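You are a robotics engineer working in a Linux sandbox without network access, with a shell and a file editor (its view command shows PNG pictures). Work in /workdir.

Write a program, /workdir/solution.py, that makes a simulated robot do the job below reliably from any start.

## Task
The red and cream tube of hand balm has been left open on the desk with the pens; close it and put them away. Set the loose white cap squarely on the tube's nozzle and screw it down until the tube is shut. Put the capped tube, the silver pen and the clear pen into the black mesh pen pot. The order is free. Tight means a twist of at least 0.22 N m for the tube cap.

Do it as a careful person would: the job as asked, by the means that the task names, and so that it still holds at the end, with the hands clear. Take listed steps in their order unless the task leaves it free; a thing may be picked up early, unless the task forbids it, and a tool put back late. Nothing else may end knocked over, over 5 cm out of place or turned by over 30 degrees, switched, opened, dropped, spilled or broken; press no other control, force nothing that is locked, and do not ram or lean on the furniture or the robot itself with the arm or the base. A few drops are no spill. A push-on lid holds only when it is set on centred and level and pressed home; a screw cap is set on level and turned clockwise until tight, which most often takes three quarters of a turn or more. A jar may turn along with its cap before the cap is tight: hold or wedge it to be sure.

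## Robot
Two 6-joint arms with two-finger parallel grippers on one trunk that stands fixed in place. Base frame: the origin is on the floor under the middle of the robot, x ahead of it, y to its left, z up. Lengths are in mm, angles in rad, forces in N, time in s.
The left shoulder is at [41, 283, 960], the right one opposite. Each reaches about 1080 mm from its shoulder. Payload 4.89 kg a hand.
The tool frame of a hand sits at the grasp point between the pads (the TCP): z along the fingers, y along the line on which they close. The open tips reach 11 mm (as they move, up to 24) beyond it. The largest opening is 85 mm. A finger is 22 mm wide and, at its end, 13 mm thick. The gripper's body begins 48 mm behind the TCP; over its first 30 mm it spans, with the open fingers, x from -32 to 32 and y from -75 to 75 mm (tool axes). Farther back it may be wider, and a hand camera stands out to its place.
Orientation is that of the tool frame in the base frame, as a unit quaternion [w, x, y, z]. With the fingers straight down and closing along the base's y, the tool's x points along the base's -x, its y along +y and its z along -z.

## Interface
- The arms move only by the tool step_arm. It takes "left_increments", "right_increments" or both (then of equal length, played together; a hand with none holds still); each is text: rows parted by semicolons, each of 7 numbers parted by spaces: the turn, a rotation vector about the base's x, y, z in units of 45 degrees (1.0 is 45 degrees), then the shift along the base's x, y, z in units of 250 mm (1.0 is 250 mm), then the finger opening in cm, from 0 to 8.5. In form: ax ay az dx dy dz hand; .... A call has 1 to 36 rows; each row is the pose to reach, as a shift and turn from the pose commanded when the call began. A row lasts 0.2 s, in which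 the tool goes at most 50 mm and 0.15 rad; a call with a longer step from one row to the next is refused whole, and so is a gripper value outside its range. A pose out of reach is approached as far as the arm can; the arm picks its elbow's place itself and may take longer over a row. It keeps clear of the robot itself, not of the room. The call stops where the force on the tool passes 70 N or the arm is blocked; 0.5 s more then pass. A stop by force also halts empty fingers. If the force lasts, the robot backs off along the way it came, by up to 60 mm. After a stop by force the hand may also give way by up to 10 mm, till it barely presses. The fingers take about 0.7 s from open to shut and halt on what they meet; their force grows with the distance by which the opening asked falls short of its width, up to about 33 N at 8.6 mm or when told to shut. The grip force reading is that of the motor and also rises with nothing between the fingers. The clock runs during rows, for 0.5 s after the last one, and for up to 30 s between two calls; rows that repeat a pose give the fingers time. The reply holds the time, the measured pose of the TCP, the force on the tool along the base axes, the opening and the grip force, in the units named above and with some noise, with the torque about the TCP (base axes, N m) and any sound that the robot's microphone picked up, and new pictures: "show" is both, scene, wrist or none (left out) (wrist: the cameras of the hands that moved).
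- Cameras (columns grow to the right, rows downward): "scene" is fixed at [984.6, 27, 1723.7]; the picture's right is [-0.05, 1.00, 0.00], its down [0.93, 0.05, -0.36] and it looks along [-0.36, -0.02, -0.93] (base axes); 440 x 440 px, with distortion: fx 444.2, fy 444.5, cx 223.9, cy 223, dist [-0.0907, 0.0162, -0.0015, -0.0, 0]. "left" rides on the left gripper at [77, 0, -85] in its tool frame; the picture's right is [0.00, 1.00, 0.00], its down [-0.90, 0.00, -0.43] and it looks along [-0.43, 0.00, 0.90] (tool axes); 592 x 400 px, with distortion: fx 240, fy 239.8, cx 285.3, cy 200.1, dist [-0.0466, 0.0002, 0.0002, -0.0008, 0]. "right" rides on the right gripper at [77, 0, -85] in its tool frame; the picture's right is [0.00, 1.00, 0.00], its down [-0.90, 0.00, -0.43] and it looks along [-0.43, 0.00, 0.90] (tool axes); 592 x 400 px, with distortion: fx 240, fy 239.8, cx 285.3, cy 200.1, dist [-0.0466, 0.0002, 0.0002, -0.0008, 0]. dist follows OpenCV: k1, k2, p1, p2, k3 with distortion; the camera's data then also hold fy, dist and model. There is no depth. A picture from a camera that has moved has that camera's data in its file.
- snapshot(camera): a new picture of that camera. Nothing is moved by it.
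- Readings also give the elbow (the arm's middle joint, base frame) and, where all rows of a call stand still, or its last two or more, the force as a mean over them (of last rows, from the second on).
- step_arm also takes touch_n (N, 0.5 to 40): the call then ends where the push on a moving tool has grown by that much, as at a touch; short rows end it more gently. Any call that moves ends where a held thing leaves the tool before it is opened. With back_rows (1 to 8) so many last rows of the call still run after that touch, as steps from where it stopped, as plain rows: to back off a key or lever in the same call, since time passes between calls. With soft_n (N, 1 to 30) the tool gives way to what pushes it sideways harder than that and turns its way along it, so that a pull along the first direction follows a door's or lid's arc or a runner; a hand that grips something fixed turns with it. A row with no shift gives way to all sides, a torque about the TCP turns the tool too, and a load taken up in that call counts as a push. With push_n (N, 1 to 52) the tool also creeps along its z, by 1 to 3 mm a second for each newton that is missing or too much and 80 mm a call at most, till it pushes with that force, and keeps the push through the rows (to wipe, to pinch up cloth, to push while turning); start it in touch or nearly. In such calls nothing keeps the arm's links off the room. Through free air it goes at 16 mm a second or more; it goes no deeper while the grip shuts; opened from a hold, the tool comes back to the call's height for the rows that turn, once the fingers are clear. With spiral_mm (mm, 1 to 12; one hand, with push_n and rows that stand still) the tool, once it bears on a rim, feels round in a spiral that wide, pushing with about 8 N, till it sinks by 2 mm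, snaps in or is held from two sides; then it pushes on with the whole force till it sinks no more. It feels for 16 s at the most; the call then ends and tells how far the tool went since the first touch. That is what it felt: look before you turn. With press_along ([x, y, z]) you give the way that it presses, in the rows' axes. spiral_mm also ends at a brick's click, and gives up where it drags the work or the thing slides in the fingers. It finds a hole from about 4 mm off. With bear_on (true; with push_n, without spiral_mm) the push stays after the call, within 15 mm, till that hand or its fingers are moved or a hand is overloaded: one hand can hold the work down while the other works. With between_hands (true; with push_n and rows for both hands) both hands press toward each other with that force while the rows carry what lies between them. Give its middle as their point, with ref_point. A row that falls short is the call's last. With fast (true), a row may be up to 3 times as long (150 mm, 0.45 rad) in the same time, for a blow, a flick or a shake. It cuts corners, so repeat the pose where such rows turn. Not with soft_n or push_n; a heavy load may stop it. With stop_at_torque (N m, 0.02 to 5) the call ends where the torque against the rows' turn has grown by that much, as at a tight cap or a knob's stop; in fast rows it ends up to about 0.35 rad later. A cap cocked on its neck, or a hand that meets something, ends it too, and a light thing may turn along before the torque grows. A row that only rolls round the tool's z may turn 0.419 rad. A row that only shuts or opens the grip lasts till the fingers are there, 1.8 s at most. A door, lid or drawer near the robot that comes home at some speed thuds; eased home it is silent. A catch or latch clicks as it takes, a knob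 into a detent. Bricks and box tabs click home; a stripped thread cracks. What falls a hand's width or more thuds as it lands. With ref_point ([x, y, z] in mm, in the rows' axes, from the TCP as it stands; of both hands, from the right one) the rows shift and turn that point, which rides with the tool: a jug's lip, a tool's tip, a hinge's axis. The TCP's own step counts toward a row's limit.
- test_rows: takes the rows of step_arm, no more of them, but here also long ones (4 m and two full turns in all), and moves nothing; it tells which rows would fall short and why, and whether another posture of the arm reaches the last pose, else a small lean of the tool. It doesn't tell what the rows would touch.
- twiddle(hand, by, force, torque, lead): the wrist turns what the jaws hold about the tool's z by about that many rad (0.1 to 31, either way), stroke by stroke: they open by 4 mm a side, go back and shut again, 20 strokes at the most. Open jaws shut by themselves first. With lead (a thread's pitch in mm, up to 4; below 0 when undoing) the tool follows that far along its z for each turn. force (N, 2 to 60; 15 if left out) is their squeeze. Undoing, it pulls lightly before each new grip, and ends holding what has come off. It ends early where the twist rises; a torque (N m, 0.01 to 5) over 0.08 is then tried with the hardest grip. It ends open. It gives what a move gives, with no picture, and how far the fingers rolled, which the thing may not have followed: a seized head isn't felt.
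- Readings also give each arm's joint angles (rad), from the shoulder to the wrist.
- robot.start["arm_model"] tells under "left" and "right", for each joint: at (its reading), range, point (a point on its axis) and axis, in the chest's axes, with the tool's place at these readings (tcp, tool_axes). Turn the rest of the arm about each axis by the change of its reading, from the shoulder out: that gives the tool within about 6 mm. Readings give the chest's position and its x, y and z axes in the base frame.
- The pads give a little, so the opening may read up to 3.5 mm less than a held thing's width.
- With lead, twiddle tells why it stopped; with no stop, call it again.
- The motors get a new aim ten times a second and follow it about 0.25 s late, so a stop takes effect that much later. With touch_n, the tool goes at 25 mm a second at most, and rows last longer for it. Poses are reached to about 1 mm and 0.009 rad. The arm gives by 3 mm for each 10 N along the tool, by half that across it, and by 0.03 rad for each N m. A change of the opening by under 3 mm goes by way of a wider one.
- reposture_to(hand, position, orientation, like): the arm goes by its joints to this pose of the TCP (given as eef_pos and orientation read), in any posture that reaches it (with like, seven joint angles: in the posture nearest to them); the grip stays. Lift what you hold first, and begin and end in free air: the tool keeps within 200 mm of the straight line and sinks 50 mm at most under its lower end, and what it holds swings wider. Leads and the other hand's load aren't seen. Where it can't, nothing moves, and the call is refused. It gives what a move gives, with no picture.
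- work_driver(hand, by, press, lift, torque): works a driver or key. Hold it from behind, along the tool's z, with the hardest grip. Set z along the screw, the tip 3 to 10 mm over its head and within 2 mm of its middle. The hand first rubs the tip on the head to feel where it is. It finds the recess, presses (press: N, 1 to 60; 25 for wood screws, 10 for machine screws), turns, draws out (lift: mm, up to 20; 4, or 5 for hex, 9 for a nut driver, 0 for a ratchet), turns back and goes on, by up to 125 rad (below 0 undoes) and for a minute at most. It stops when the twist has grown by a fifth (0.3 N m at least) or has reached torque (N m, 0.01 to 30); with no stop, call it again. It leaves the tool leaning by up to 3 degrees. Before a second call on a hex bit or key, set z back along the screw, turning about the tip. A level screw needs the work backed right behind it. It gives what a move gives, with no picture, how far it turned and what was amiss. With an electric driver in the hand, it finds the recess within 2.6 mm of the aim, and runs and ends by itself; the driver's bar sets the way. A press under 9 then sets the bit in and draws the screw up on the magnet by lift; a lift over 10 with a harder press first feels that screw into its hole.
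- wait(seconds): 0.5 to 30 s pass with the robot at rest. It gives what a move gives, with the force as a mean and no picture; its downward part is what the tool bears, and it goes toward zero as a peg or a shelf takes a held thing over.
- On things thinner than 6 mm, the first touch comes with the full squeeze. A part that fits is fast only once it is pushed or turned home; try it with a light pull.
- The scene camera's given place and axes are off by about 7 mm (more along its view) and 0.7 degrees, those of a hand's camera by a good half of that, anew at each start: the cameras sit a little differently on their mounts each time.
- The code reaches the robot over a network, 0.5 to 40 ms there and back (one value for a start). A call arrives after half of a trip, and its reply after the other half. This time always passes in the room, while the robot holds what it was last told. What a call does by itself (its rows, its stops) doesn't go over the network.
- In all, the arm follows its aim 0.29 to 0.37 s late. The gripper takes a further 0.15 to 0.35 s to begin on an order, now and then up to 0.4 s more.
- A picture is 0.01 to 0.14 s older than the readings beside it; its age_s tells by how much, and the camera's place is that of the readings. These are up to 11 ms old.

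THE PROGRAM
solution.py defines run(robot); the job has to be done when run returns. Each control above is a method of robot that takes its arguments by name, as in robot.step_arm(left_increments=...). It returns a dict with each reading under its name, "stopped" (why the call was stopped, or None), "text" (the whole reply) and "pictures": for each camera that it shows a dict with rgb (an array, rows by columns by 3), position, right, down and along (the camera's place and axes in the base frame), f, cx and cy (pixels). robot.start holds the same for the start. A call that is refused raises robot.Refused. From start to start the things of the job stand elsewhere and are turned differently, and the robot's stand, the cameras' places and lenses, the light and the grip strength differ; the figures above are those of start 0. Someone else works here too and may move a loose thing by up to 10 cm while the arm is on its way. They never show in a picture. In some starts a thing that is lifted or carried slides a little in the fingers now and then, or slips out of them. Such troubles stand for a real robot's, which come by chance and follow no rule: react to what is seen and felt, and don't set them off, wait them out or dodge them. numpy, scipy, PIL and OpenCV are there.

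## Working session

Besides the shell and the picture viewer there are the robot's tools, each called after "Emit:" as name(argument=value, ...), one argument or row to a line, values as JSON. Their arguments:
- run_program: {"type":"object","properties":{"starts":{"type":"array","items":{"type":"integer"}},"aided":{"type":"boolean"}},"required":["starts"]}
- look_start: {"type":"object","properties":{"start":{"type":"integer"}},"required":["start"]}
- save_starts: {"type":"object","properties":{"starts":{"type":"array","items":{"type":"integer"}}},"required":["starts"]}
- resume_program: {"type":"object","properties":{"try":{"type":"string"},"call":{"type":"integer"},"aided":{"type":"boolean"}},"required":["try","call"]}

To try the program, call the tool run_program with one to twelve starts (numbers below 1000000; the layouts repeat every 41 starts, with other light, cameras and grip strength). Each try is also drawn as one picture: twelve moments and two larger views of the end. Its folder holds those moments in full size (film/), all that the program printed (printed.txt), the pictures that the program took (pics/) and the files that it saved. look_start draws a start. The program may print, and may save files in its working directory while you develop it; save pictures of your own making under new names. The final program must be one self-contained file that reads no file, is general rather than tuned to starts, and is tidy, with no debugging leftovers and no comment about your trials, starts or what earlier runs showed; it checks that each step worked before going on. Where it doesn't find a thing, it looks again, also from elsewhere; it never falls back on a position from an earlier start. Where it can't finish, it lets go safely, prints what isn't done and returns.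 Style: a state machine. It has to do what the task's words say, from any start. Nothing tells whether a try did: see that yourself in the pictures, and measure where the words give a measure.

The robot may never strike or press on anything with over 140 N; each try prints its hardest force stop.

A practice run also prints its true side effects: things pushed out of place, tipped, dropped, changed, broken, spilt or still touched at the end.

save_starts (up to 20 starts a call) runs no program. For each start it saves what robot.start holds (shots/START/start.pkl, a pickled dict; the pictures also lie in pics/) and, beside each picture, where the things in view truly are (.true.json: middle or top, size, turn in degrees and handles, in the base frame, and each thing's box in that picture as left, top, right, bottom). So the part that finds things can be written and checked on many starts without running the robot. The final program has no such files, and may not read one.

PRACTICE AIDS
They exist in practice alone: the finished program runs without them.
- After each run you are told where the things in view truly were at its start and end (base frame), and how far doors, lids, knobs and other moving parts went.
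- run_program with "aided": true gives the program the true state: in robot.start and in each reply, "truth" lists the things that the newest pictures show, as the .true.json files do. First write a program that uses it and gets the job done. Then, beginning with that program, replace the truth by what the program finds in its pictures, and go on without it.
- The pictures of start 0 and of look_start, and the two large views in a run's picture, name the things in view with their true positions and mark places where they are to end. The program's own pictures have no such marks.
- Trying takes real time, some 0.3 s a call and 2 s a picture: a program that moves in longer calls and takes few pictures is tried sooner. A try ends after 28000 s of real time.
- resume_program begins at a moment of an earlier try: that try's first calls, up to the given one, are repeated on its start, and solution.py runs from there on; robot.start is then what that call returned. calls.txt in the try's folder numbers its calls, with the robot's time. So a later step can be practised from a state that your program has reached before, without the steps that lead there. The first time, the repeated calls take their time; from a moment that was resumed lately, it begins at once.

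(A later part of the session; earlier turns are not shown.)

View /workdir/pics/m0.png

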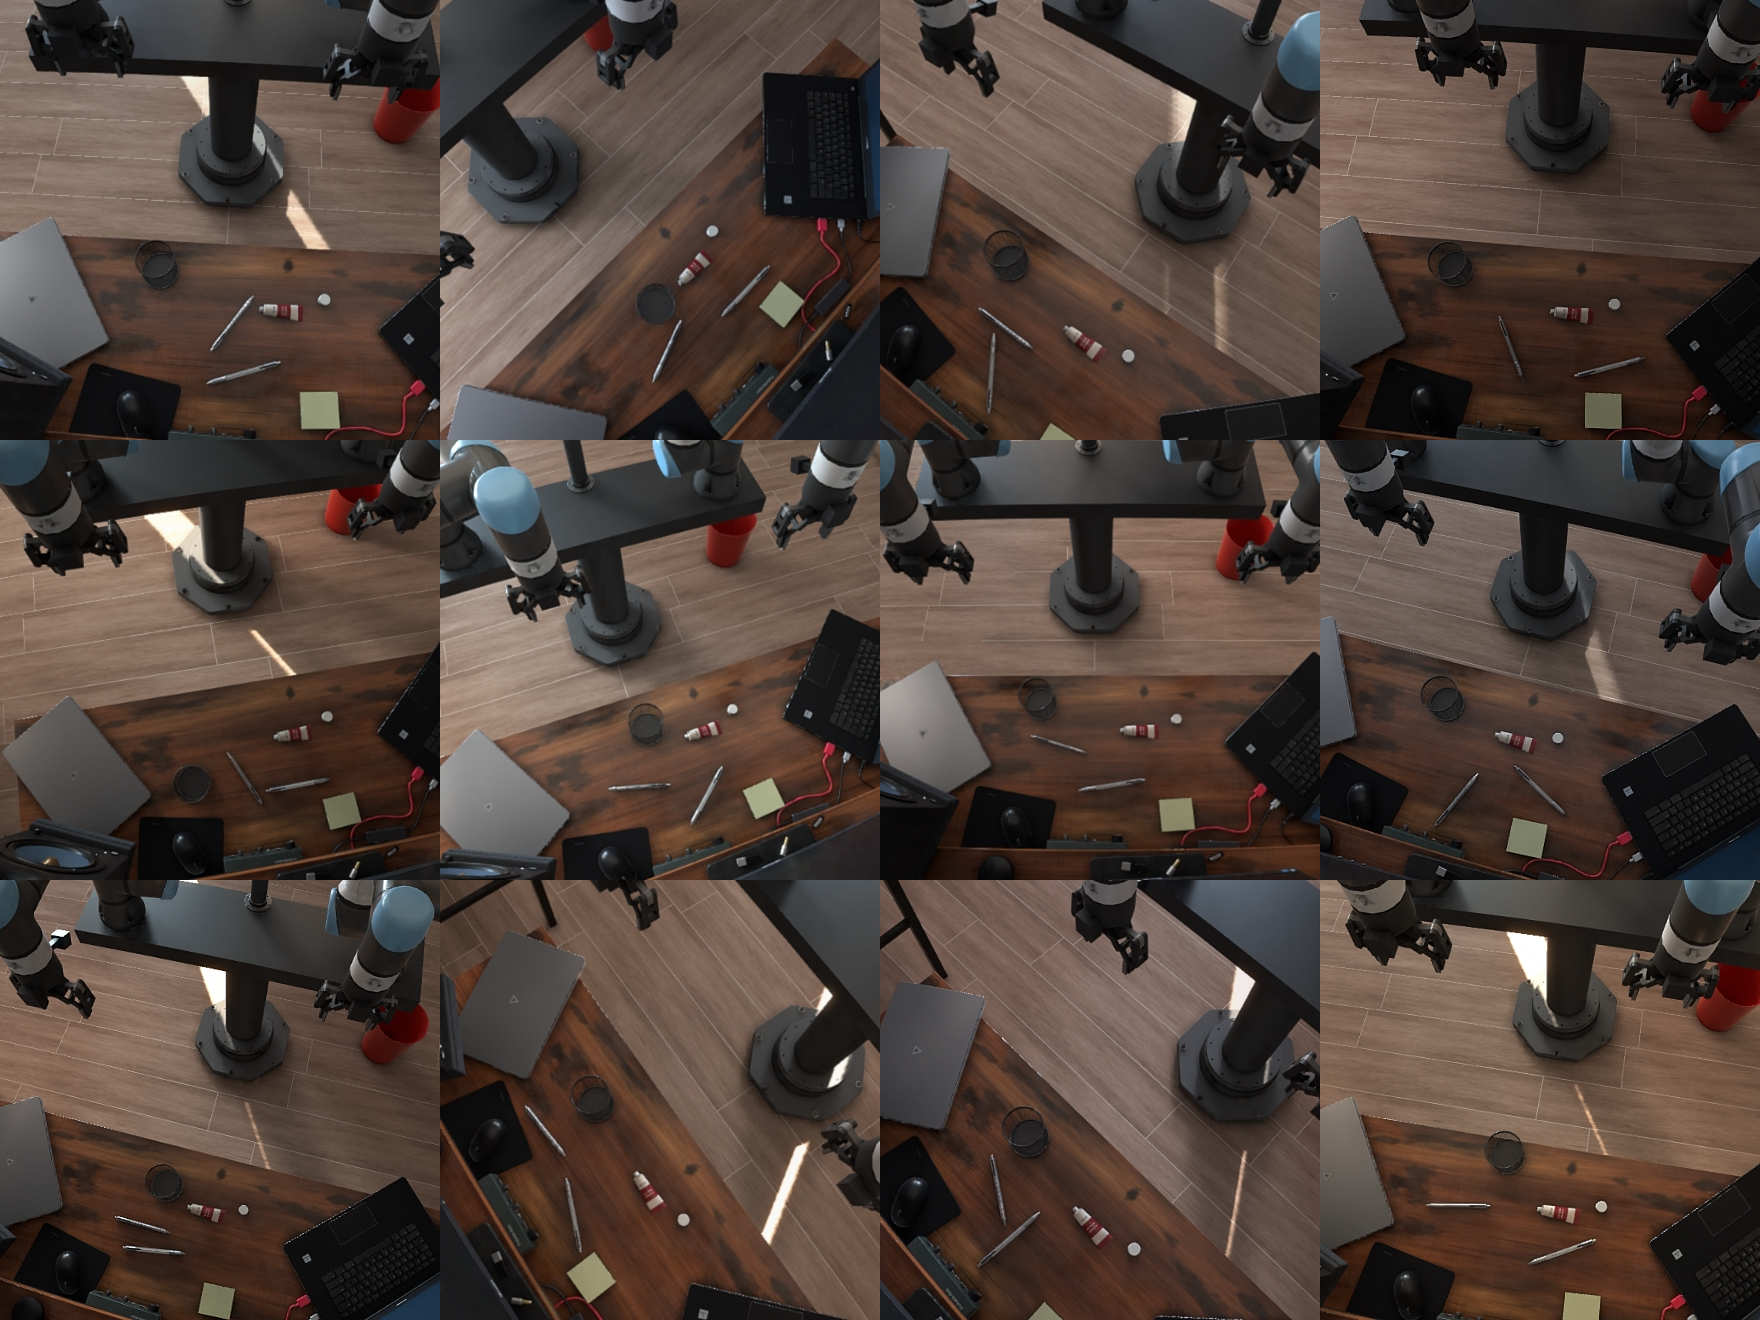

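```bash
cd /workdir; mkdir -p dev; cat > dev/base.py <<'E'
import numpy as np, cv2, pickle
from scipy.spatial.transform import Rotation as Rot

def quat_to_mat(q):
    return Rot.from_quat([q[1], q[2], q[3], q[0]]).as_matrix()
def mat_to_quat(R):
    q = Rot.from_matrix(R).as_quat()
    return [q[3], q[0], q[1], q[2]]
def rot(axis, deg):
    a = np.array(axis, float)
    return Rot.from_rotvec(a / np.linalg.norm(a) * np.radians(deg)).as_matrix()
DOWN = np.diag([-1., 1., -1.])
X, Y, Z = np.eye(3)

class Bot:
    def __init__(s, robot):
        s.r = robot; s.last = robot.start; s.grip = {'left': 8.5, 'right': 8.5}; s.n = 0
        for h in s.grip:
            if s.last[h + '_grasp_force'] > 5: s.grip[h] = 0
            else: s.grip[h] = min(8.5, s.last[h + '_gripper_width'] / 10)
    def pose(s, h):
        return np.array(s.last[h + '_eef_pos'], float), quat_to_mat(s.last[h + '_orientation'])
    def rows(s, h, p, R, g, step, turn):
        p0, R0 = s.pose(h)
        d = np.array(p, float) - p0; w = Rot.from_matrix(R @ R0.T).as_rotvec()
        n = int(max(1, np.ceil(np.linalg.norm(d) / step), np.ceil(np.linalg.norm(w) / turn)))
        return d, w, n
    def move(s, h, p=None, R=None, g=None, step=45, turn=0.14, hold=0, **kw):
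        p0, R0 = s.pose(h)
        p = p0 if p is None else p; R = R0 if R is None else R
        if g is not None: s.grip[h] = g / 10
        while True:
            d, w, n = s.rows(h, p, R, g, step, turn)
            m = min(n, 36 - hold)
            ks = list(range(1, m + 1)) + [m] * hold
            txt = '; '.join(' '.join('%.5f' % v for v in (*(w * k / n / (np.pi / 4)), *(d * k / n / 250), s.grip[h])) for k in ks)
            s.last = s.r.step_arm(**{h + '_increments': txt}, **kw)
            if m == n or s.last['stopped']: break
        p1, R1 = s.pose(h)
        print('move', h, np.round(p1, 1), 'err', np.round(p1 - p, 1), round(np.linalg.norm(Rot.from_matrix(R1 @ R.T).as_rotvec()), 3), 'F', s.last[h + '_wrist_force'], 'w', s.last[h + '_gripper_width'], s.last[h + '_grasp_force'], 'stop', s.last['stopped'], 'q', s.last[h + '_joint angles'])
        return s.last
    def snap(s, cam, name=None):
        r = s.r.snapshot(camera=cam)
        pic = r['pictures'][cam]
        s.n += 1
        pickle.dump({'pic': pic, 'read': {k: v for k, v in s.last.items() if k not in ('pictures',)}, 'truth': r.get('truth')}, open(f'snap_{s.n:02d}_{name or cam}.pkl', 'wb'))
        return pic
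E
cat > dev/e1.py <<'E'
def run(robot):
    b = Bot(robot)
    T = {t['name']: t for t in robot.start['truth']}
    print(robot.start['truth'])
    tube = np.array(T['hand balm tube']['centre'])
    cap = tube + [-29, 87, 1]
    # surroundings
    b.move('left', [600, 200, 1100], rot(Y, -50) @ DOWN); b.snap('left')
    print(b.last['text'])
    b.move('right', [600, -200, 1100], rot(Y, -50) @ DOWN); b.snap('right')
    b.move('right', [600, -200, 900], rot(Y, -65) @ DOWN); b.snap('right')
    b.move('right', [520, -300, 1100], DOWN)
    b.move('left', [tube[0], tube[1], 1000], DOWN); b.snap('left')
    b.move('left', [tube[0], tube[1], 810], DOWN); b.snap('left')
    b.move('left', [cap[0], cap[1], 800], DOWN); b.snap('left')
    b.move('left', [cap[0], cap[1], 900], DOWN)
    for n in ['silver pen', 'clear pen']:
        c = T[n]['centre']
        b.move('left', [c[0]-20, c[1], 900], DOWN)
        b.move('left', [c[0]-20, c[1], 820], DOWN); b.snap('left')
        b.move('left', [c[0]-20, c[1], 900], DOWN)
    b.move('left', [520, 300, 1100], DOWN)
    c = T['pen pot']['centre']
    b.move('right', [c[0], c[1], 920], DOWN); r = robot.snapshot(camera='right'); print(r['text'], r.keys())
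E
cat dev/base.py dev/e1.py > solution.py
```

```text
(no output)
```

Emit:
run_program(
  starts=[0],
  aided=true,
)

```text
start 0: the program ran to its end; ended at 28 s after 25 calls; force stops 0; side effects: none; picture: runs/003_start0/film.png
truly, at the start (base frame, mm): hand balm tube middle [799.0, 143.0, 759.0], turned -1.0 degrees; pen pot middle [724.0, -132.0, 802.0], turned 34.0 degrees; silver pen middle [827.0, 35.0, 758.0], turned -35.0 degrees; clear pen middle [932.0, 59.0, 758.0], turned 109.0 degrees
truly, at the end (base frame, mm): hand balm tube middle [799.0, 143.0, 759.0], turned -1.0 degrees; pen pot middle [724.0, -132.0, 802.0], turned 34.0 degrees; silver pen middle [827.0, 35.0, 758.0], turned -35.0 degrees; clear pen middle [932.0, 59.0, 758.0], turned 109.0 degrees; silver pen button middle [887.0, -6.0, 758.0], slid to -0.0 (shut 0.0, open 4.0); bench side speaker power button middle [972.0, -271.0, 968.0], slid to -0.0 (shut 0.0, open 2.0); grey laptop lid middle [807.0, -400.0, 770.0], turned to -0.0 degrees (shut 0.0, open 105.0); grey laptop middle [808.0, -401.0, 759.0], turned -147.0 degrees; mouse middle [1028.0, -153.0, 774.0], turned -66.0 degrees; mouse click button middle [1048.0, -130.0, 780.0], slid to -0.0 (shut 0.0, open 1.0); mouse pad middle [1036.0, -177.0, 754.0], turned -100.0 degrees; mouse wheel middle [1052.0, -143.0, 779.0], turned to 0.0 degrees (shut 0.0, open 360.0); clear pen button middle [907.0, 133.0, 758.0], slid to -0.0 (shut 0.0, open 4.0); line gain knob middle [1044.0, -38.0, 780.0], turned to 0.0 degrees (shut 0.0, open 270.0); mouse menu button middle [1058.0, -154.0, 780.0], slid to -0.0 (shut 0.0, open 1.0); mic gain knob middle [1045.0, 7.0, 780.0], turned to 0.0 degrees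 (shut 0.0, open 270.0)
truly, parts that move: bench side speaker level knob turns from 0 (shut) to 270 (open) degrees: 135 at the start, 135 to 135 on the way, 135 at the end; bench side speaker power button slides from 0 (shut) to 2 (open) mm: -0 at the start, -0 to -0 on the way, -0 at the end; grey laptop lid turns from 0 (shut) to 105 (open) degrees: -0 at the start, -0 to -0 on the way, -0 at the end; volume knob turns from 0 (shut) to 270 (open) degrees: 0 at the start, 0 to 0 on the way, 0 at the end; monitor screen turns from 0 (shut) to 16 (open) degrees: -0 at the start, -0 to -0 on the way, -0 at the end; mic gain knob turns from 0 (shut) to 270 (open) degrees: 0 at the start, 0 to 0 on the way, 0 at the end; line gain knob turns from 0 (shut) to 270 (open) degrees: 0 at the start, 0 to 0 on the way, 0 at the end; monitor power button slides from 0 (shut) to 2 (open) mm: -0 at the start, -0 to -0 on the way, -0 at the end
.159]
right_elbow: [53.7, -414.1, 1382.6]
left joints allow a turn about the tool's z of: [3.142, -2.793]
chest position: [-0.0, 0.0, 960.0]
chest axes: [[1.0, 0.0, 0.0], [0.0, 1.0, 0.0], [0.0, 0.0, 1.0]]
move right [ 601.2 -199.1 1102. ] err [1.2 0.9 2. ] 0.003 F [0.2, 0.4, -0.1] w 85.5 0.0 stop None q [0.229, -0.01, 0.0, 2.124, 2.971, 1.745, 0.148]
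move right [ 597.7 -199.6  898.9] err [-2.3  0.4 -1.1] 0.003 F [0.2, -0.3, 0.3] w 85.5 0.1 stop None q [0.251, 0.651, 0.0, 2.332, 4.103, 1.798, 0.106]
move right [ 522.6 -300.9 1101.2] err [ 2.6 -0.9  1.2] 0.007 F [-0.3, -0.5, -0.7] w 85.5 0.1 stop None q [-0.033, -0.077, 0.0, 1.752, 1.681, 1.569, -0.028]
move left [ 795.6  142.  1000.7] err [-3.4 -1.   0.7] 0.006 F [1.2, 0.8, -0.3] w 85.1 0.0 stop None q [0.188, 0.731, 0.0, 0.925, 1.658, 1.567, 0.192]
move left [800.2 143.3 811.1] err [1.2 0.3 1.1] 0.008 F [0.4, -1.4, 0.1] w 85.1 0.1 stop None q [0.187, 0.885, 0.0, 1.15, 2.033, 1.567, 0.182]
move left [768.9 230.2 799. ] err [-1.1  0.2 -1. ] 0.007 F [0.4, -0.1, -1.7] w 85.1 0.1 stop None q [0.079, 0.777, 0.0, 1.4, 2.183, 1.574, 0.082]
move left [773.2 230.2 899.3] err [ 3.2  0.2 -0.7] 0.006 F [0.7, 0.6, -0.5] w 85.1 0.0 stop None q [0.079, 0.672, 0.0, 1.297, 1.969, 1.574, 0.082]
move left [807.1  35.3 899.8] err [ 0.1  0.3 -0.2] 0.006 F [0.2, -0.4, 0.8] w 85.1 0.0 stop None q [0.314, 0.942, 0.0, 0.801, 1.742, 1.571, 0.309]
move left [809.4  36.6 819.8] err [ 2.4  1.6 -0.2] 0.007 F [-0.5, -0.6, -0.2] w 85.1 0.0 stop None q [0.312, 1.009, 0.0, 0.883, 1.89, 1.569, 0.307]
move left [805.9  32.9 900.3] err [-1.1 -2.1  0.3] 0.005 F [0.1, -1.3, 0.8] w 85.1 0.1 stop None q [0.318, 0.942, 0.0, 0.801, 1.742, 1.569, 0.323]
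move left [891.2  56.9 900.3] err [-20.8  -2.1   0.3] 0.009 F [-0.7, 0.5, -0.1] w 85.1 0.0 stop None q [0.264, 1.302, 0.0, 0.091, 1.4, 1.573, 0.269]
move left [902.9  58.4 850.1] err [-9.1 -0.6 30.1] 0.007 F [-0.4, 0.9, -0.4] w 85.1 0.1 stop None q [0.26, 1.382, 0.0, 0.058, 1.445, 1.573, 0.264]
move left [902.5  58.2 858.1] err [ -9.5  -0.8 -41.9] 0.009 F [-0.7, -0.2, 0.4] w 85.1 0.1 stop None q [0.26, 1.391, 0.0, 0.019, 1.419, 1.573, 0.264]
move left [ 522.7  300.  1100.1] err [2.7 0.  0.1] 0.006 F [0.1, -0.9, 0.2] w 85.1 0.1 stop None q [-0.033, -0.073, 0.0, 1.751, 1.677, 1.569, -0.037]
move right [ 722.7 -131.3  918.7] err [-1.3  0.7 -1.3] 0.004 F [-0.5, 1.0, 0.8] w 85.5 0.0 stop None q [0.225, 0.62, 0.0, 1.332, 1.95, 1.574, 0.223]
taken dict_keys(['stopped', 'text', 'taken', 'truth', 'pictures'])
```

```bash
cd /workdir; ls -R runs/003_start0 | head -60; cat runs/003_start0/printed.txt | head -30; cat runs/003_start0/calls.txt | head -5
```

```text
runs/003_start0:
calls.txt
film
film.png
pics
printed.txt
snap_01_left.pkl
snap_02_right.pkl
snap_03_right.pkl
snap_04_left.pkl
snap_05_left.pkl
snap_06_left.pkl
snap_07_left.pkl
snap_08_left.pkl
solution.py

runs/003_start0/film:
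00_0s.png
01_0s.png
02_6s.png
03_6s.png
04_12s.png
05_12s.png
06_18s.png
07_18s.png
08_26s.png
09_26s.png
10_28s.png
11_28s.png

runs/003_start0/pics:
000_left.json
000_left.png
000_right.json
000_right.png
000_scene.json
000_scene.png
002_left.json
002_left.png
004_right.json
004_right.png
007_right.json
007_right.png
010_left.json
010_left.png
013_left.json
013_left.png
015_left.json
015_left.png
020_left.json
020_left.png
024_left.json
024_left.png
029_right.json
029_right.png
[{'name': 'hand balm tube', 'centre': [799.0, 143.0, 759.0], 'size': [36.0, 23.0, 85.0], 'yaw': -1.0, 'tilt': 82, 'foot_top_z': [742.0, 777.0]}, {'name': 'pen pot', 'centre': [724.0, -132.0, 802.0], 'size': [80.0, 80.0, 98.0], 'yaw': 34.0, 'tilt': 0, 'foot_top_z': [753.0, 851.0]}, {'name': 'silver pen', 'centre': [827.0, 35.0, 758.0], 'size': [136.0, 11.0, 9.0], 'yaw': -35.0, 'tilt': 0, 'foot_top_z': [753.0, 762.0]}, {'name': 'clear pen', 'centre': [932.0, 59.0, 758.0], 'size': [148.0, 11.0, 9.0], 'yaw': 109.0, 'tilt': 0, 'foot_top_z': [753.0, 762.0]}]
move left [ 600.5  200.7 1099.9] err [ 0.5  0.7 -0.1] 0.002 F [-0.2, -0.4, 0.4] w 85.1 0.0 stop None q [0.227, -0.009, 0.0, 2.129, 2.979, 1.745, 0.148]
t: 2.1
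left_eef_pos: [600.5, 200.7, 1099.9]
left_orientation: [0.423, 0.0, 0.906, 0.001]
left_wrist_force: [-0.2, -0.4, 0.4]
left_ft_torque: [0.02, -0.01, -0.01]
left_gripper_width: 85.1
left_grasp_force: 0.0
left_joint angles: [0.227, -0.009, 0.0, 2.129, 2.979, 1.745, 0.148]
left_elbow: [54.5, 415.0, 1381.3]
right_eef_pos: [519.4, -210.5, 1171.3]
right_orientation: [0.0, 0.0, 1.0, 0.0]
right_wrist_force: [0.8, 0.2, 0.0]
right_ft_torque: [0.01, 0.0, -0.04]
right_gripper_width: 85.5
right_grasp_force: 0.1
right_joint angles: [0.159, -0.01, 0.0, 1.508, 1.499, 1.571, 0.159]
right_elbow: [53.7, -414.1, 1382.6]
left joints allow a turn about the tool's z of: [3.142, -2.793]
chest position: [-0.0, 0.0, 960.0]
chest axes: [[1.0, 0.0, 0.0], [0.0, 1.0, 0.0], [0.0, 0.0, 1.0]]
move right [ 601.2 -199.1 1102. ] err [1.2 0.9 2. ] 0.003 F [0.2, 0.4, -0.1] w 85.5 0.0 stop None q [0.229, -0.01, 0.0, 2.124, 2.971, 1.745, 0.148]
move right [ 597.7 -199.6  898.9] err [-2.3  0.4 -1.1] 0.003 F [0.2, -0.3, 0.3] w 85.5 0.1 stop None q [0.251, 0.651, 0.0, 2.332, 4.103, 1.798, 0.106]
move right [ 522.6 -300.9 1101.2] err [ 2.6 -0.9  1.2] 0.007 F [-0.3, -0.5, -0.7] w 85.5 0.1 stop None q [-0.033, -0.077, 0.0, 1.752, 1.681, 1.569, -0.028]
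move left [ 795.6  142.  1000.7] err [-3.4 -1.   0.7] 0.006 F [1.2, 0.8, -0.3] w 85.1 0.0 stop None q [0.188, 0.731, 0.0, 0.925, 1.658, 1.567, 0.192]
move left [800.2 143.3 811.1] err [1.2 0.3 1.1] 0.008 F [0.4, -1.4, 0.1] w 85.1 0.1 stop None q [0.187, 0.885, 0.0, 1.15, 2.033, 1.567, 0.182]
move left [768.9 230.2 799. ] err [-1.1  0.2 -1. ] 0.007 F [0.4, -0.1, -1.7] w 85.1 0.1 stop None q [0.079, 0.777, 0.0, 1.4, 2.183, 1.574, 0.082]
move left [773.2 230.2 899.3] err [ 3.2  0.2 -0.7] 0.006 F [0.7, 0.6, -0.5] w 85.1 0.0 stop None q [0.079, 0.672, 0.0, 1.297, 1.969, 1.574, 0.082]
move left [807.1  35.3 899.8] err [ 0.1  0.3 -0.2] 0.006 F [0.2, -0.4, 0.8] w 85.1 0.0 stop None q [0.314, 0.942, 0.0, 0.801, 1.742, 1.571, 0.309]
1 2.1 s step_arm
2 2.1 s snapshot
3 4.2 s step_arm
4 4.2 s snapshot
5 5.9 s step_arm
```

```bash
cd /workdir; cat > dev/mont.py <<'E'
import sys
from PIL import Image, ImageDraw
out=sys.argv[1]; cols=int(sys.argv[2]); sc=float(sys.argv[3]); fs=sys.argv[4:]
ims=[Image.open(f).convert('RGB') for f in fs]
ims=[im.resize((int(im.width*sc),int(im.height*sc)),Image.LANCZOS) for im in ims]
w=max(i.width for i in ims); h=max(i.height for i in ims)
W=Image.new('RGB',(w*cols,h*((len(ims)+cols-1)//cols)))
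for i,im in enumerate(ims):
    ImageDraw.Draw(im).text((3,3),fs[i].split('/')[-1],fill=(255,255,0))
    W.paste(im,((i%cols)*w,(i//cols)*h))
W.save(out)
E
cd runs/003_start0/pics; python3 ../../../dev/mont.py /workdir/pics/a.png 3 1 002_left.png 004_right.png 007_right.png 010_left.png 013_left.png 015_left.png 020_left.png 024_left.png 029_right.png
```

```text
(no output)
```

View /workdir/pics/a.png

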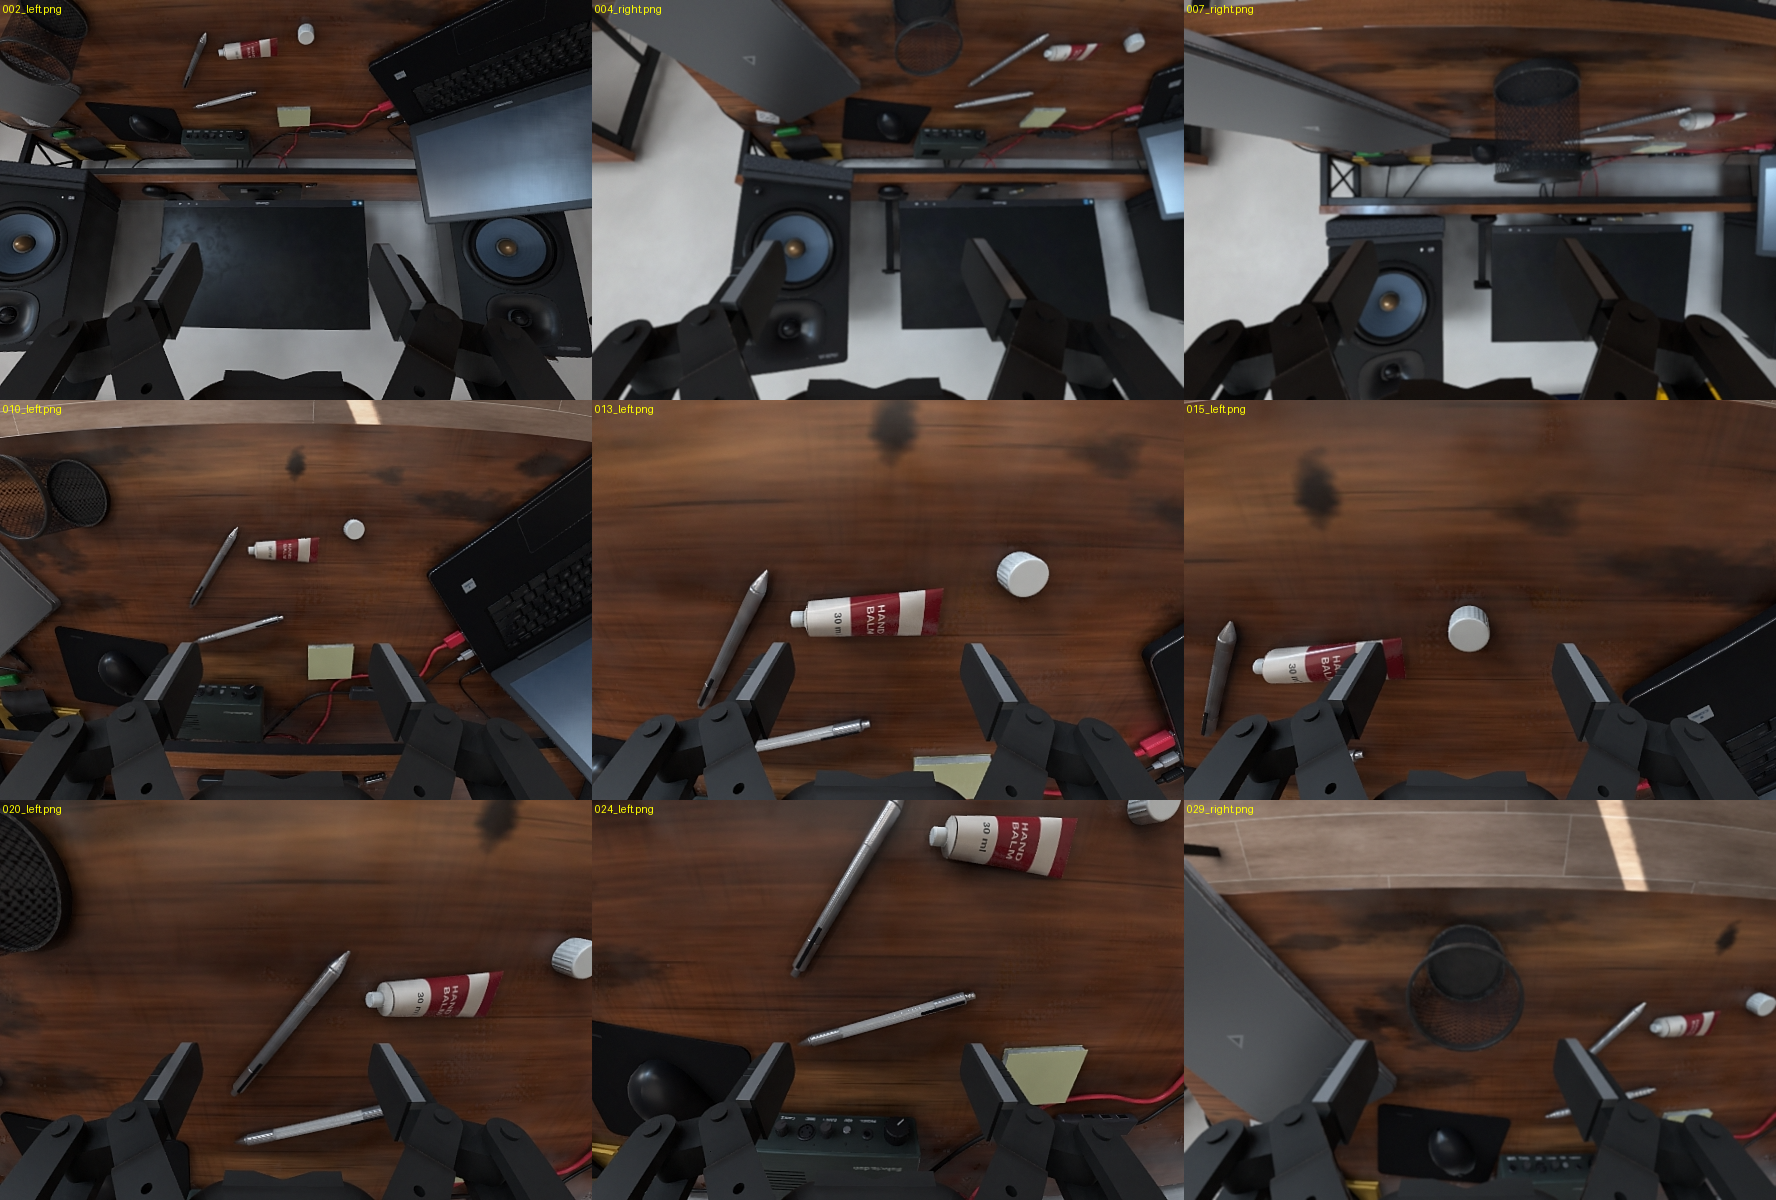

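View /workdir/runs/003_start0/film.png

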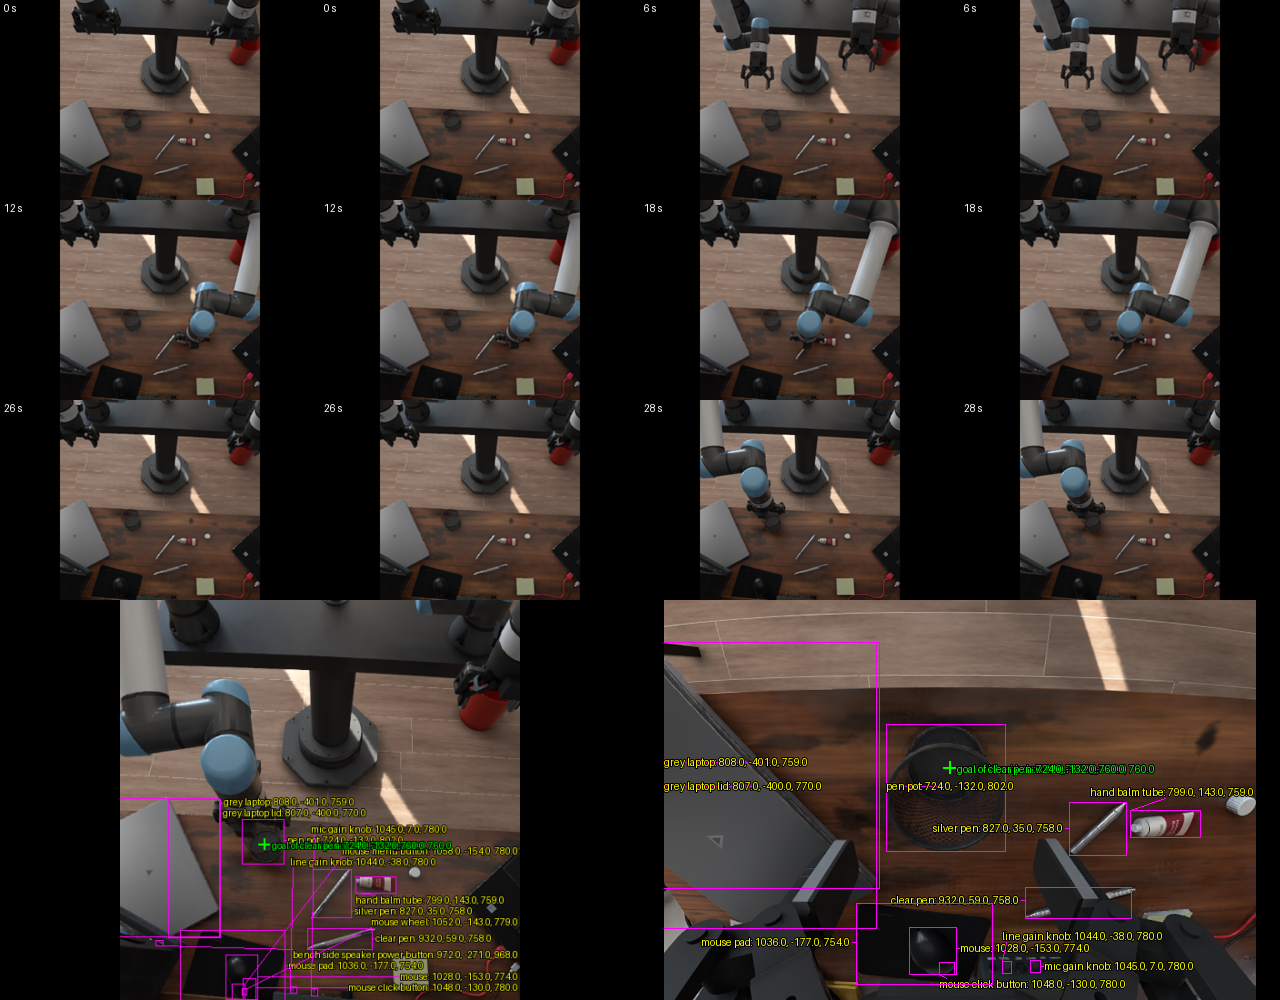

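```bash
cd /workdir; python3 -c "
from PIL import Image
a=Image.open('runs/003_start0/pics/013_left.png').crop((180,130,480,260)).resize((1500,650),Image.BICUBIC)
b=Image.open('runs/003_start0/pics/024_left.png').crop((190,0,490,130)).resize((1500,650),Image.BICUBIC)
W=Image.new('RGB',(1500,1300));W.paste(a,(0,0));W.paste(b,(0,650));W.save('pics/a.png')"
```

```text
(no output)
```

View /workdir/pics/a.png

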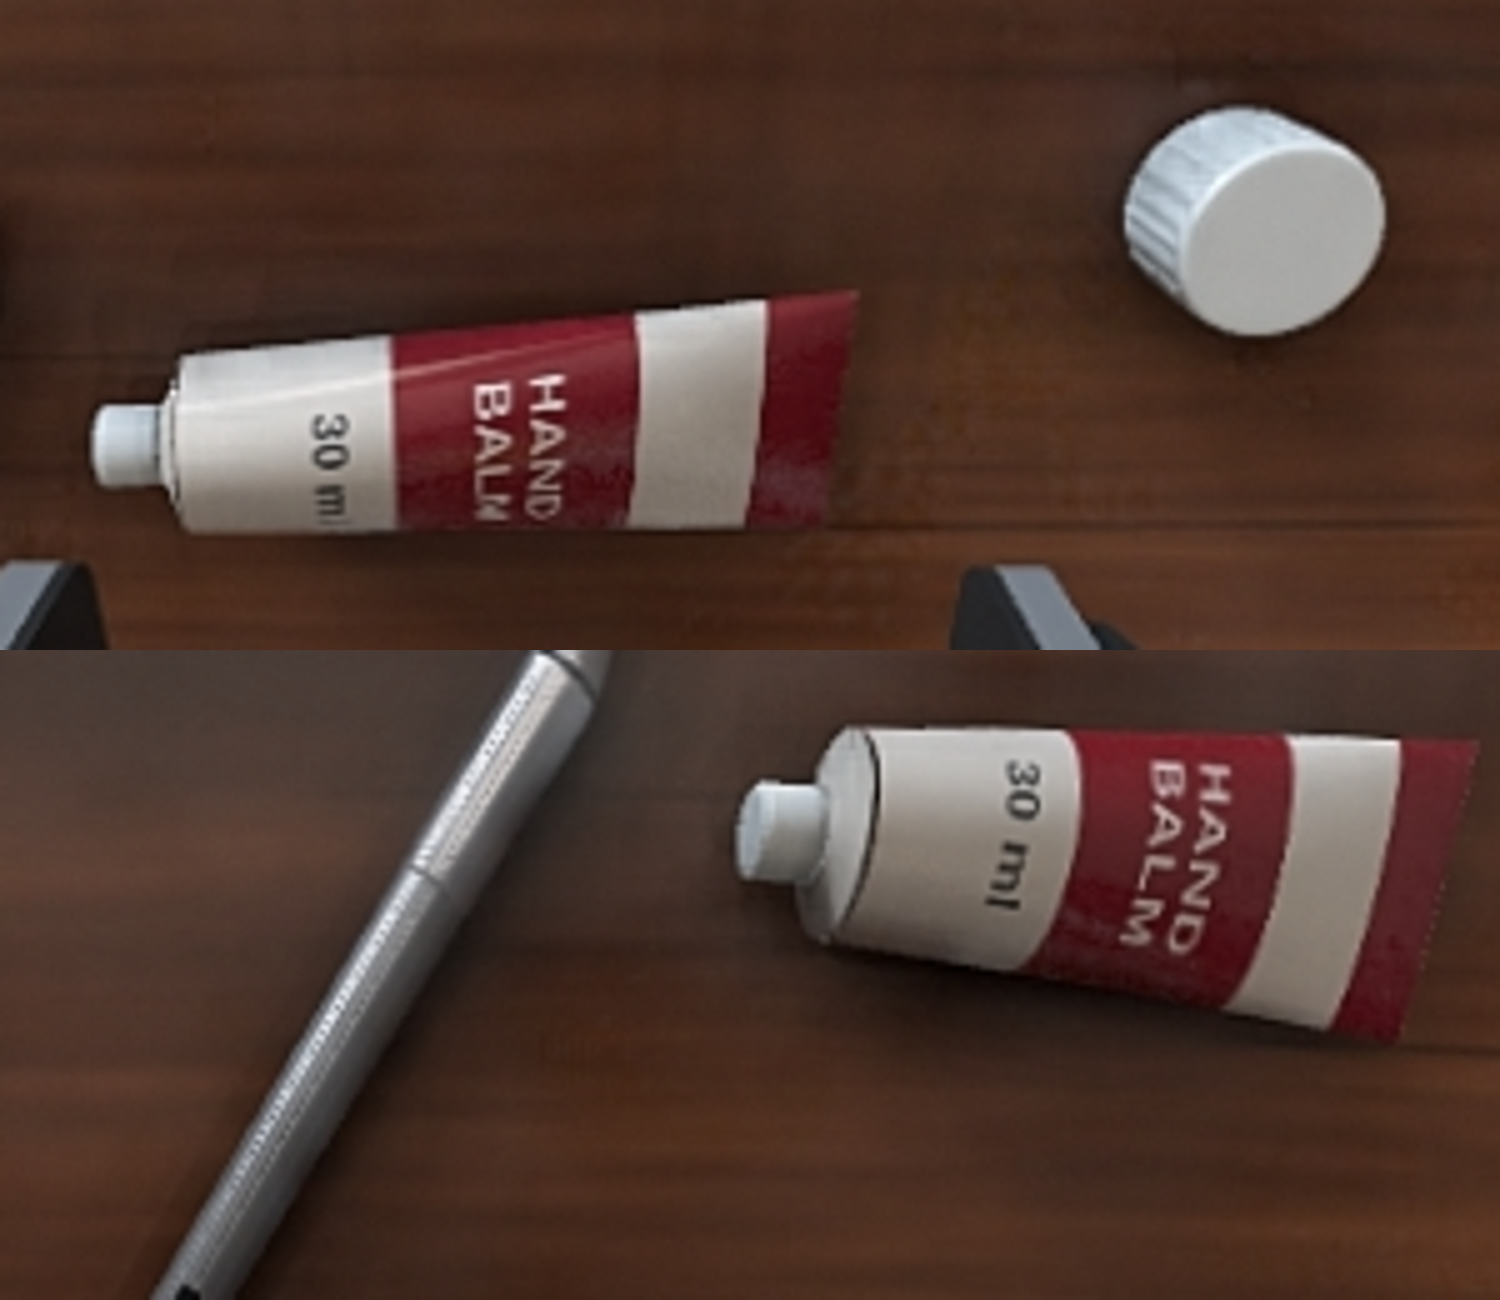

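```bash
cd /workdir; cat > dev/cam.py <<'E'
import numpy as np, cv2, json, pickle
from PIL import Image
def load(path):
    d=json.load(open(path.replace('.png','.json'))); d['rgb']=np.array(Image.open(path).convert('RGB')); return d
class Cam:
    def __init__(s,p):
        s.p=np.array(p['position'],float); R=np.array([p['right'],p['down'],p['along']],float).T
        u,_,v=np.linalg.svd(R); s.R=u@v
        s.K=np.array([[p['f'],0,p['cx']],[0,p.get('fy',p['f']),p['cy']],[0,0,1.]]); s.d=np.array(p['dist'],float); s.rgb=p['rgb']
    def proj(s,P):
        P=np.asarray(P,float); q=(P.reshape(-1,3)-s.p)@s.R
        x=q[:,0]/q[:,2]; y=q[:,1]/q[:,2]; r=x*x+y*y; k1,k2,p1,p2,k3=s.d
        g=1+r*(k1+r*(k2+r*k3))
        u=x*g+2*p1*x*y+p2*(r+2*x*x); v=y*g+p1*(r+2*y*y)+2*p2*x*y
        return np.stack([s.K[0,0]*u+s.K[0,2],s.K[1,1]*v+s.K[1,2]],-1).reshape(P.shape[:-1]+(2,))
    def ray(s,uv):
        uv=np.asarray(uv,float); n=cv2.undistortPointsIter(uv.reshape(-1,1,2),s.K,s.d,None,None,(3,30,1e-9)).reshape(-1,2)
        d=np.c_[n,np.ones(len(n))]@s.R.T; d/=np.linalg.norm(d,axis=1)[:,None]
        return d.reshape(uv.shape[:-1]+(3,))
    def onz(s,uv,z):
        d=s.ray(uv); return s.p+d*((z-s.p[2])/d[...,2])[...,None]
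def tri(obs):
    A=np.zeros((3,3));b=np.zeros(3)
    for c,uv in obs:
        d=c.ray(uv);M=np.eye(3)-np.outer(d,d);A+=M;b+=M@c.p
    P=np.linalg.solve(A,b); return P.round(0),[np.round(c.proj(P)-uv,1).tolist() for c,uv in obs]
E
python3 dev/mont.py pics/a.png 2 1.6 runs/003_start0/pics/00{2_left,4_right,7_right}.png runs/003_start0/pics/010_left.png
```

```text
(no output)
```

View /workdir/pics/a.png

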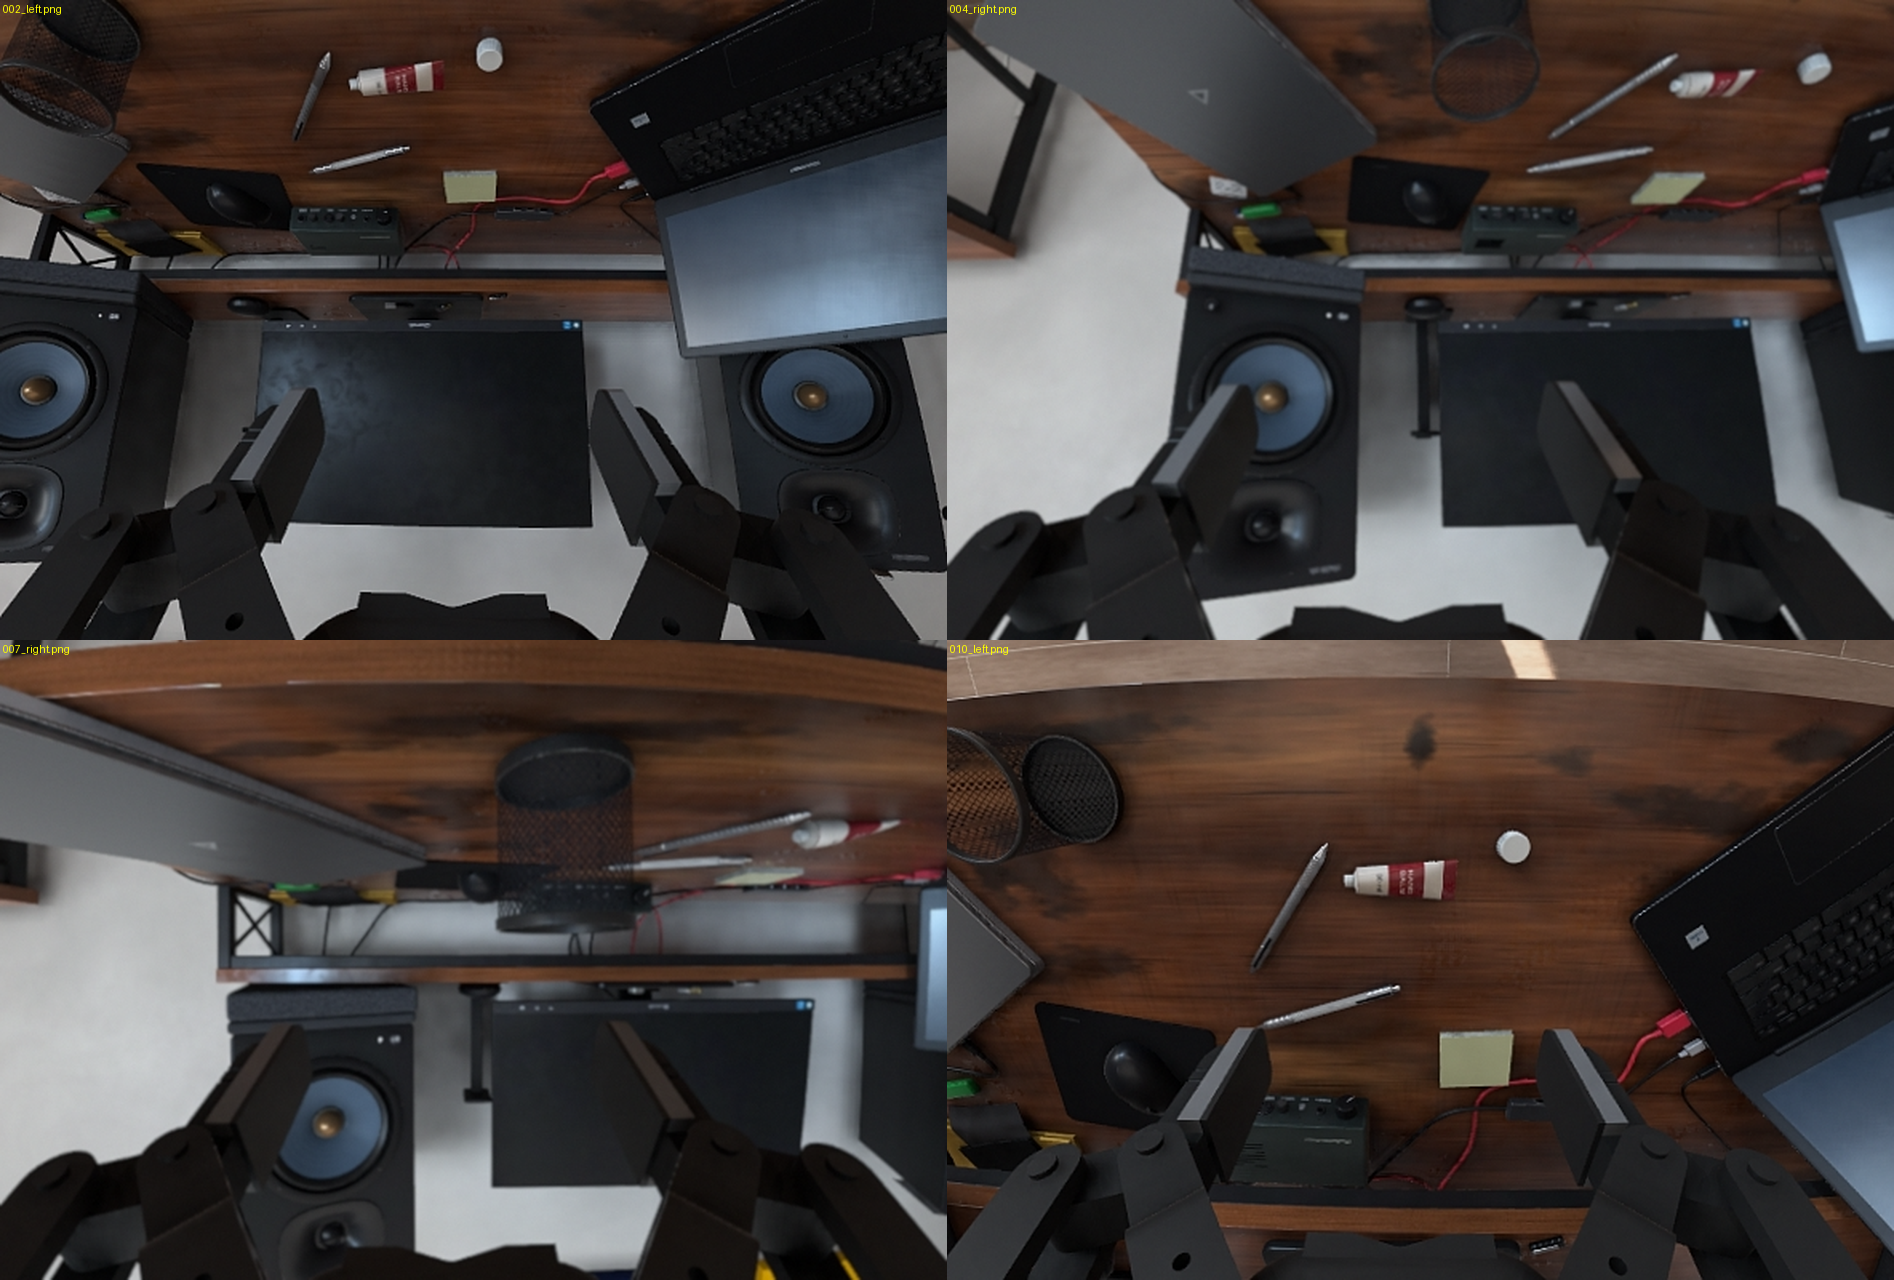

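```bash
cd /workdir; cat > dev/t1.py <<'E'
from cam import *
P='../runs/003_start0/pics/'
A,B,C,D=[Cam(load(P+n+'.png')) for n in ['002_left','004_right','007_right','010_left']]
a=lambda x,y:(A,np.array([x,y])/1.6); b=lambda x,y:(B,np.array([x-947,y])/1.6); c=lambda x,y:(C,np.array([x,y-640])/1.6); d=lambda x,y:(D,np.array([x-947,y-640])/1.6)
print('screen top',tri([a(683,357),b(1861,349),c(918,1049)]))
print('screen hinge',tri([a(655,202),b(1820,204),d(1732,1075)]))
print('laptop corner',tri([a(592,103),d(1632,920)]))
print('spk inner bottom',tri([a(135,305),b(1363,303),c(416,1025)]))
print('spk inner top',tri([a(75,560),b(1355,577)]))
print('spk pad bottom inner',tri([a(143,275),b(1363,272),c(416,988)]))
print('mon bl',tri([a(262,320),b(1438,320),c(492,1000)]))
print('mon br',tri([a(582,320),b(1750,318),c(814,1000)]))
print('mon tl',tri([b(1443,526),c(492,1186)]))
print('hutch top corner',tri([b(1176,292),c(217,981)]))
for cam,uv in [a(440,279),b(1560,279),c(560,967),d(1450,1205)]:
    print([cam.onz(uv,z).round(0) for z in (870,880,890,900)])
print('edge',D.onz(d(1400,678)[1],753))
print('note',[D.onz(d(*u)[1],760).round() for u in [(1440,1033),(1512,1033),(1510,1085)]])
print('pad',[D.onz(d(*u)[1],754).round() for u in [(1037,1003),(1213,1035),(1068,1117)]])
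print('grey',[D.onz(d(*u)[1],765).round() for u in [(1043,967)]])
print('iface',tri([a(399,222),b(1578,221),d(1370,1122)]))
E
cd dev; python3 t1.py
```

```text
screen top (array([1045.,  537., 1004.]), [[-1.3, -1.3], [1.1, 2.5], [0.7, -1.3]])
screen hinge (array([1031.,  527.,  749.]), [[0.5, -1.9], [2.0, 1.2], [-3.0, 1.5]])
laptop corner (array([836., 355., 751.]), [[0.1, 0.0], [-0.1, -0.0]])
spk inner bottom (array([ 982., -250.,  946.]), [[-2.1, 0.8], [1.2, 1.2], [0.3, -2.4]])
spk inner top (array([ 969., -252., 1266.]), [[-0.6, 1.5], [0.1, -1.7]])
spk pad bottom inner (array([ 986., -251.,  899.]), [[-1.8, 0.6], [1.3, 1.1], [-0.1, -2.1]])
mon bl (array([1124., -138.,  930.]), [[-0.9, 0.7], [0.2, 0.5], [0.6, -1.3]])
mon br (array([1110.,  412.,  932.]), [[-0.6, -0.2], [0.2, 1.2], [0.7, -0.9]])
mon tl (array([1135., -136., 1256.]), [[-0.1, -0.0], [0.0, 0.0]])
hutch top corner (array([1061., -561.,  900.]), [[0.0, 0.0], [-0.1, 0.0]])
[array([1082.,  175.,  870.]), array([1055.,  176.,  880.]), array([1029.,  177.,  890.]), array([1002.,  178.,  900.])]
[array([1080.,   62.,  870.]), array([1054.,   51.,  880.]), array([1028.,   39.,  890.]), array([1002.,   28.,  900.])]
[array([ 731., -133.,  870.]), array([1162.,  -16.,  880.]), array([1594.,  101.,  890.]), array([2025.,  219.,  900.])]
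[array([1070.,  186.,  870.]), array([1053.,  184.,  880.]), array([1037.,  182.,  890.]), array([1021.,  180.,  900.])]
edge [650.92648315 138.6799567  753.        ]
note [array([957., 180., 760.]), array([957., 255., 760.]), array([1028.,  262.,  760.])]
pad [array([ 929., -247.,  754.]), array([966., -61., 754.]), array([1098., -279.,  754.])]
grey [array([ 881., -209.,  765.])]
iface (array([1078.,  104.,  766.]), [[0.2, -0.4], [-0.2, 0.8], [-0.0, -0.7]])
```

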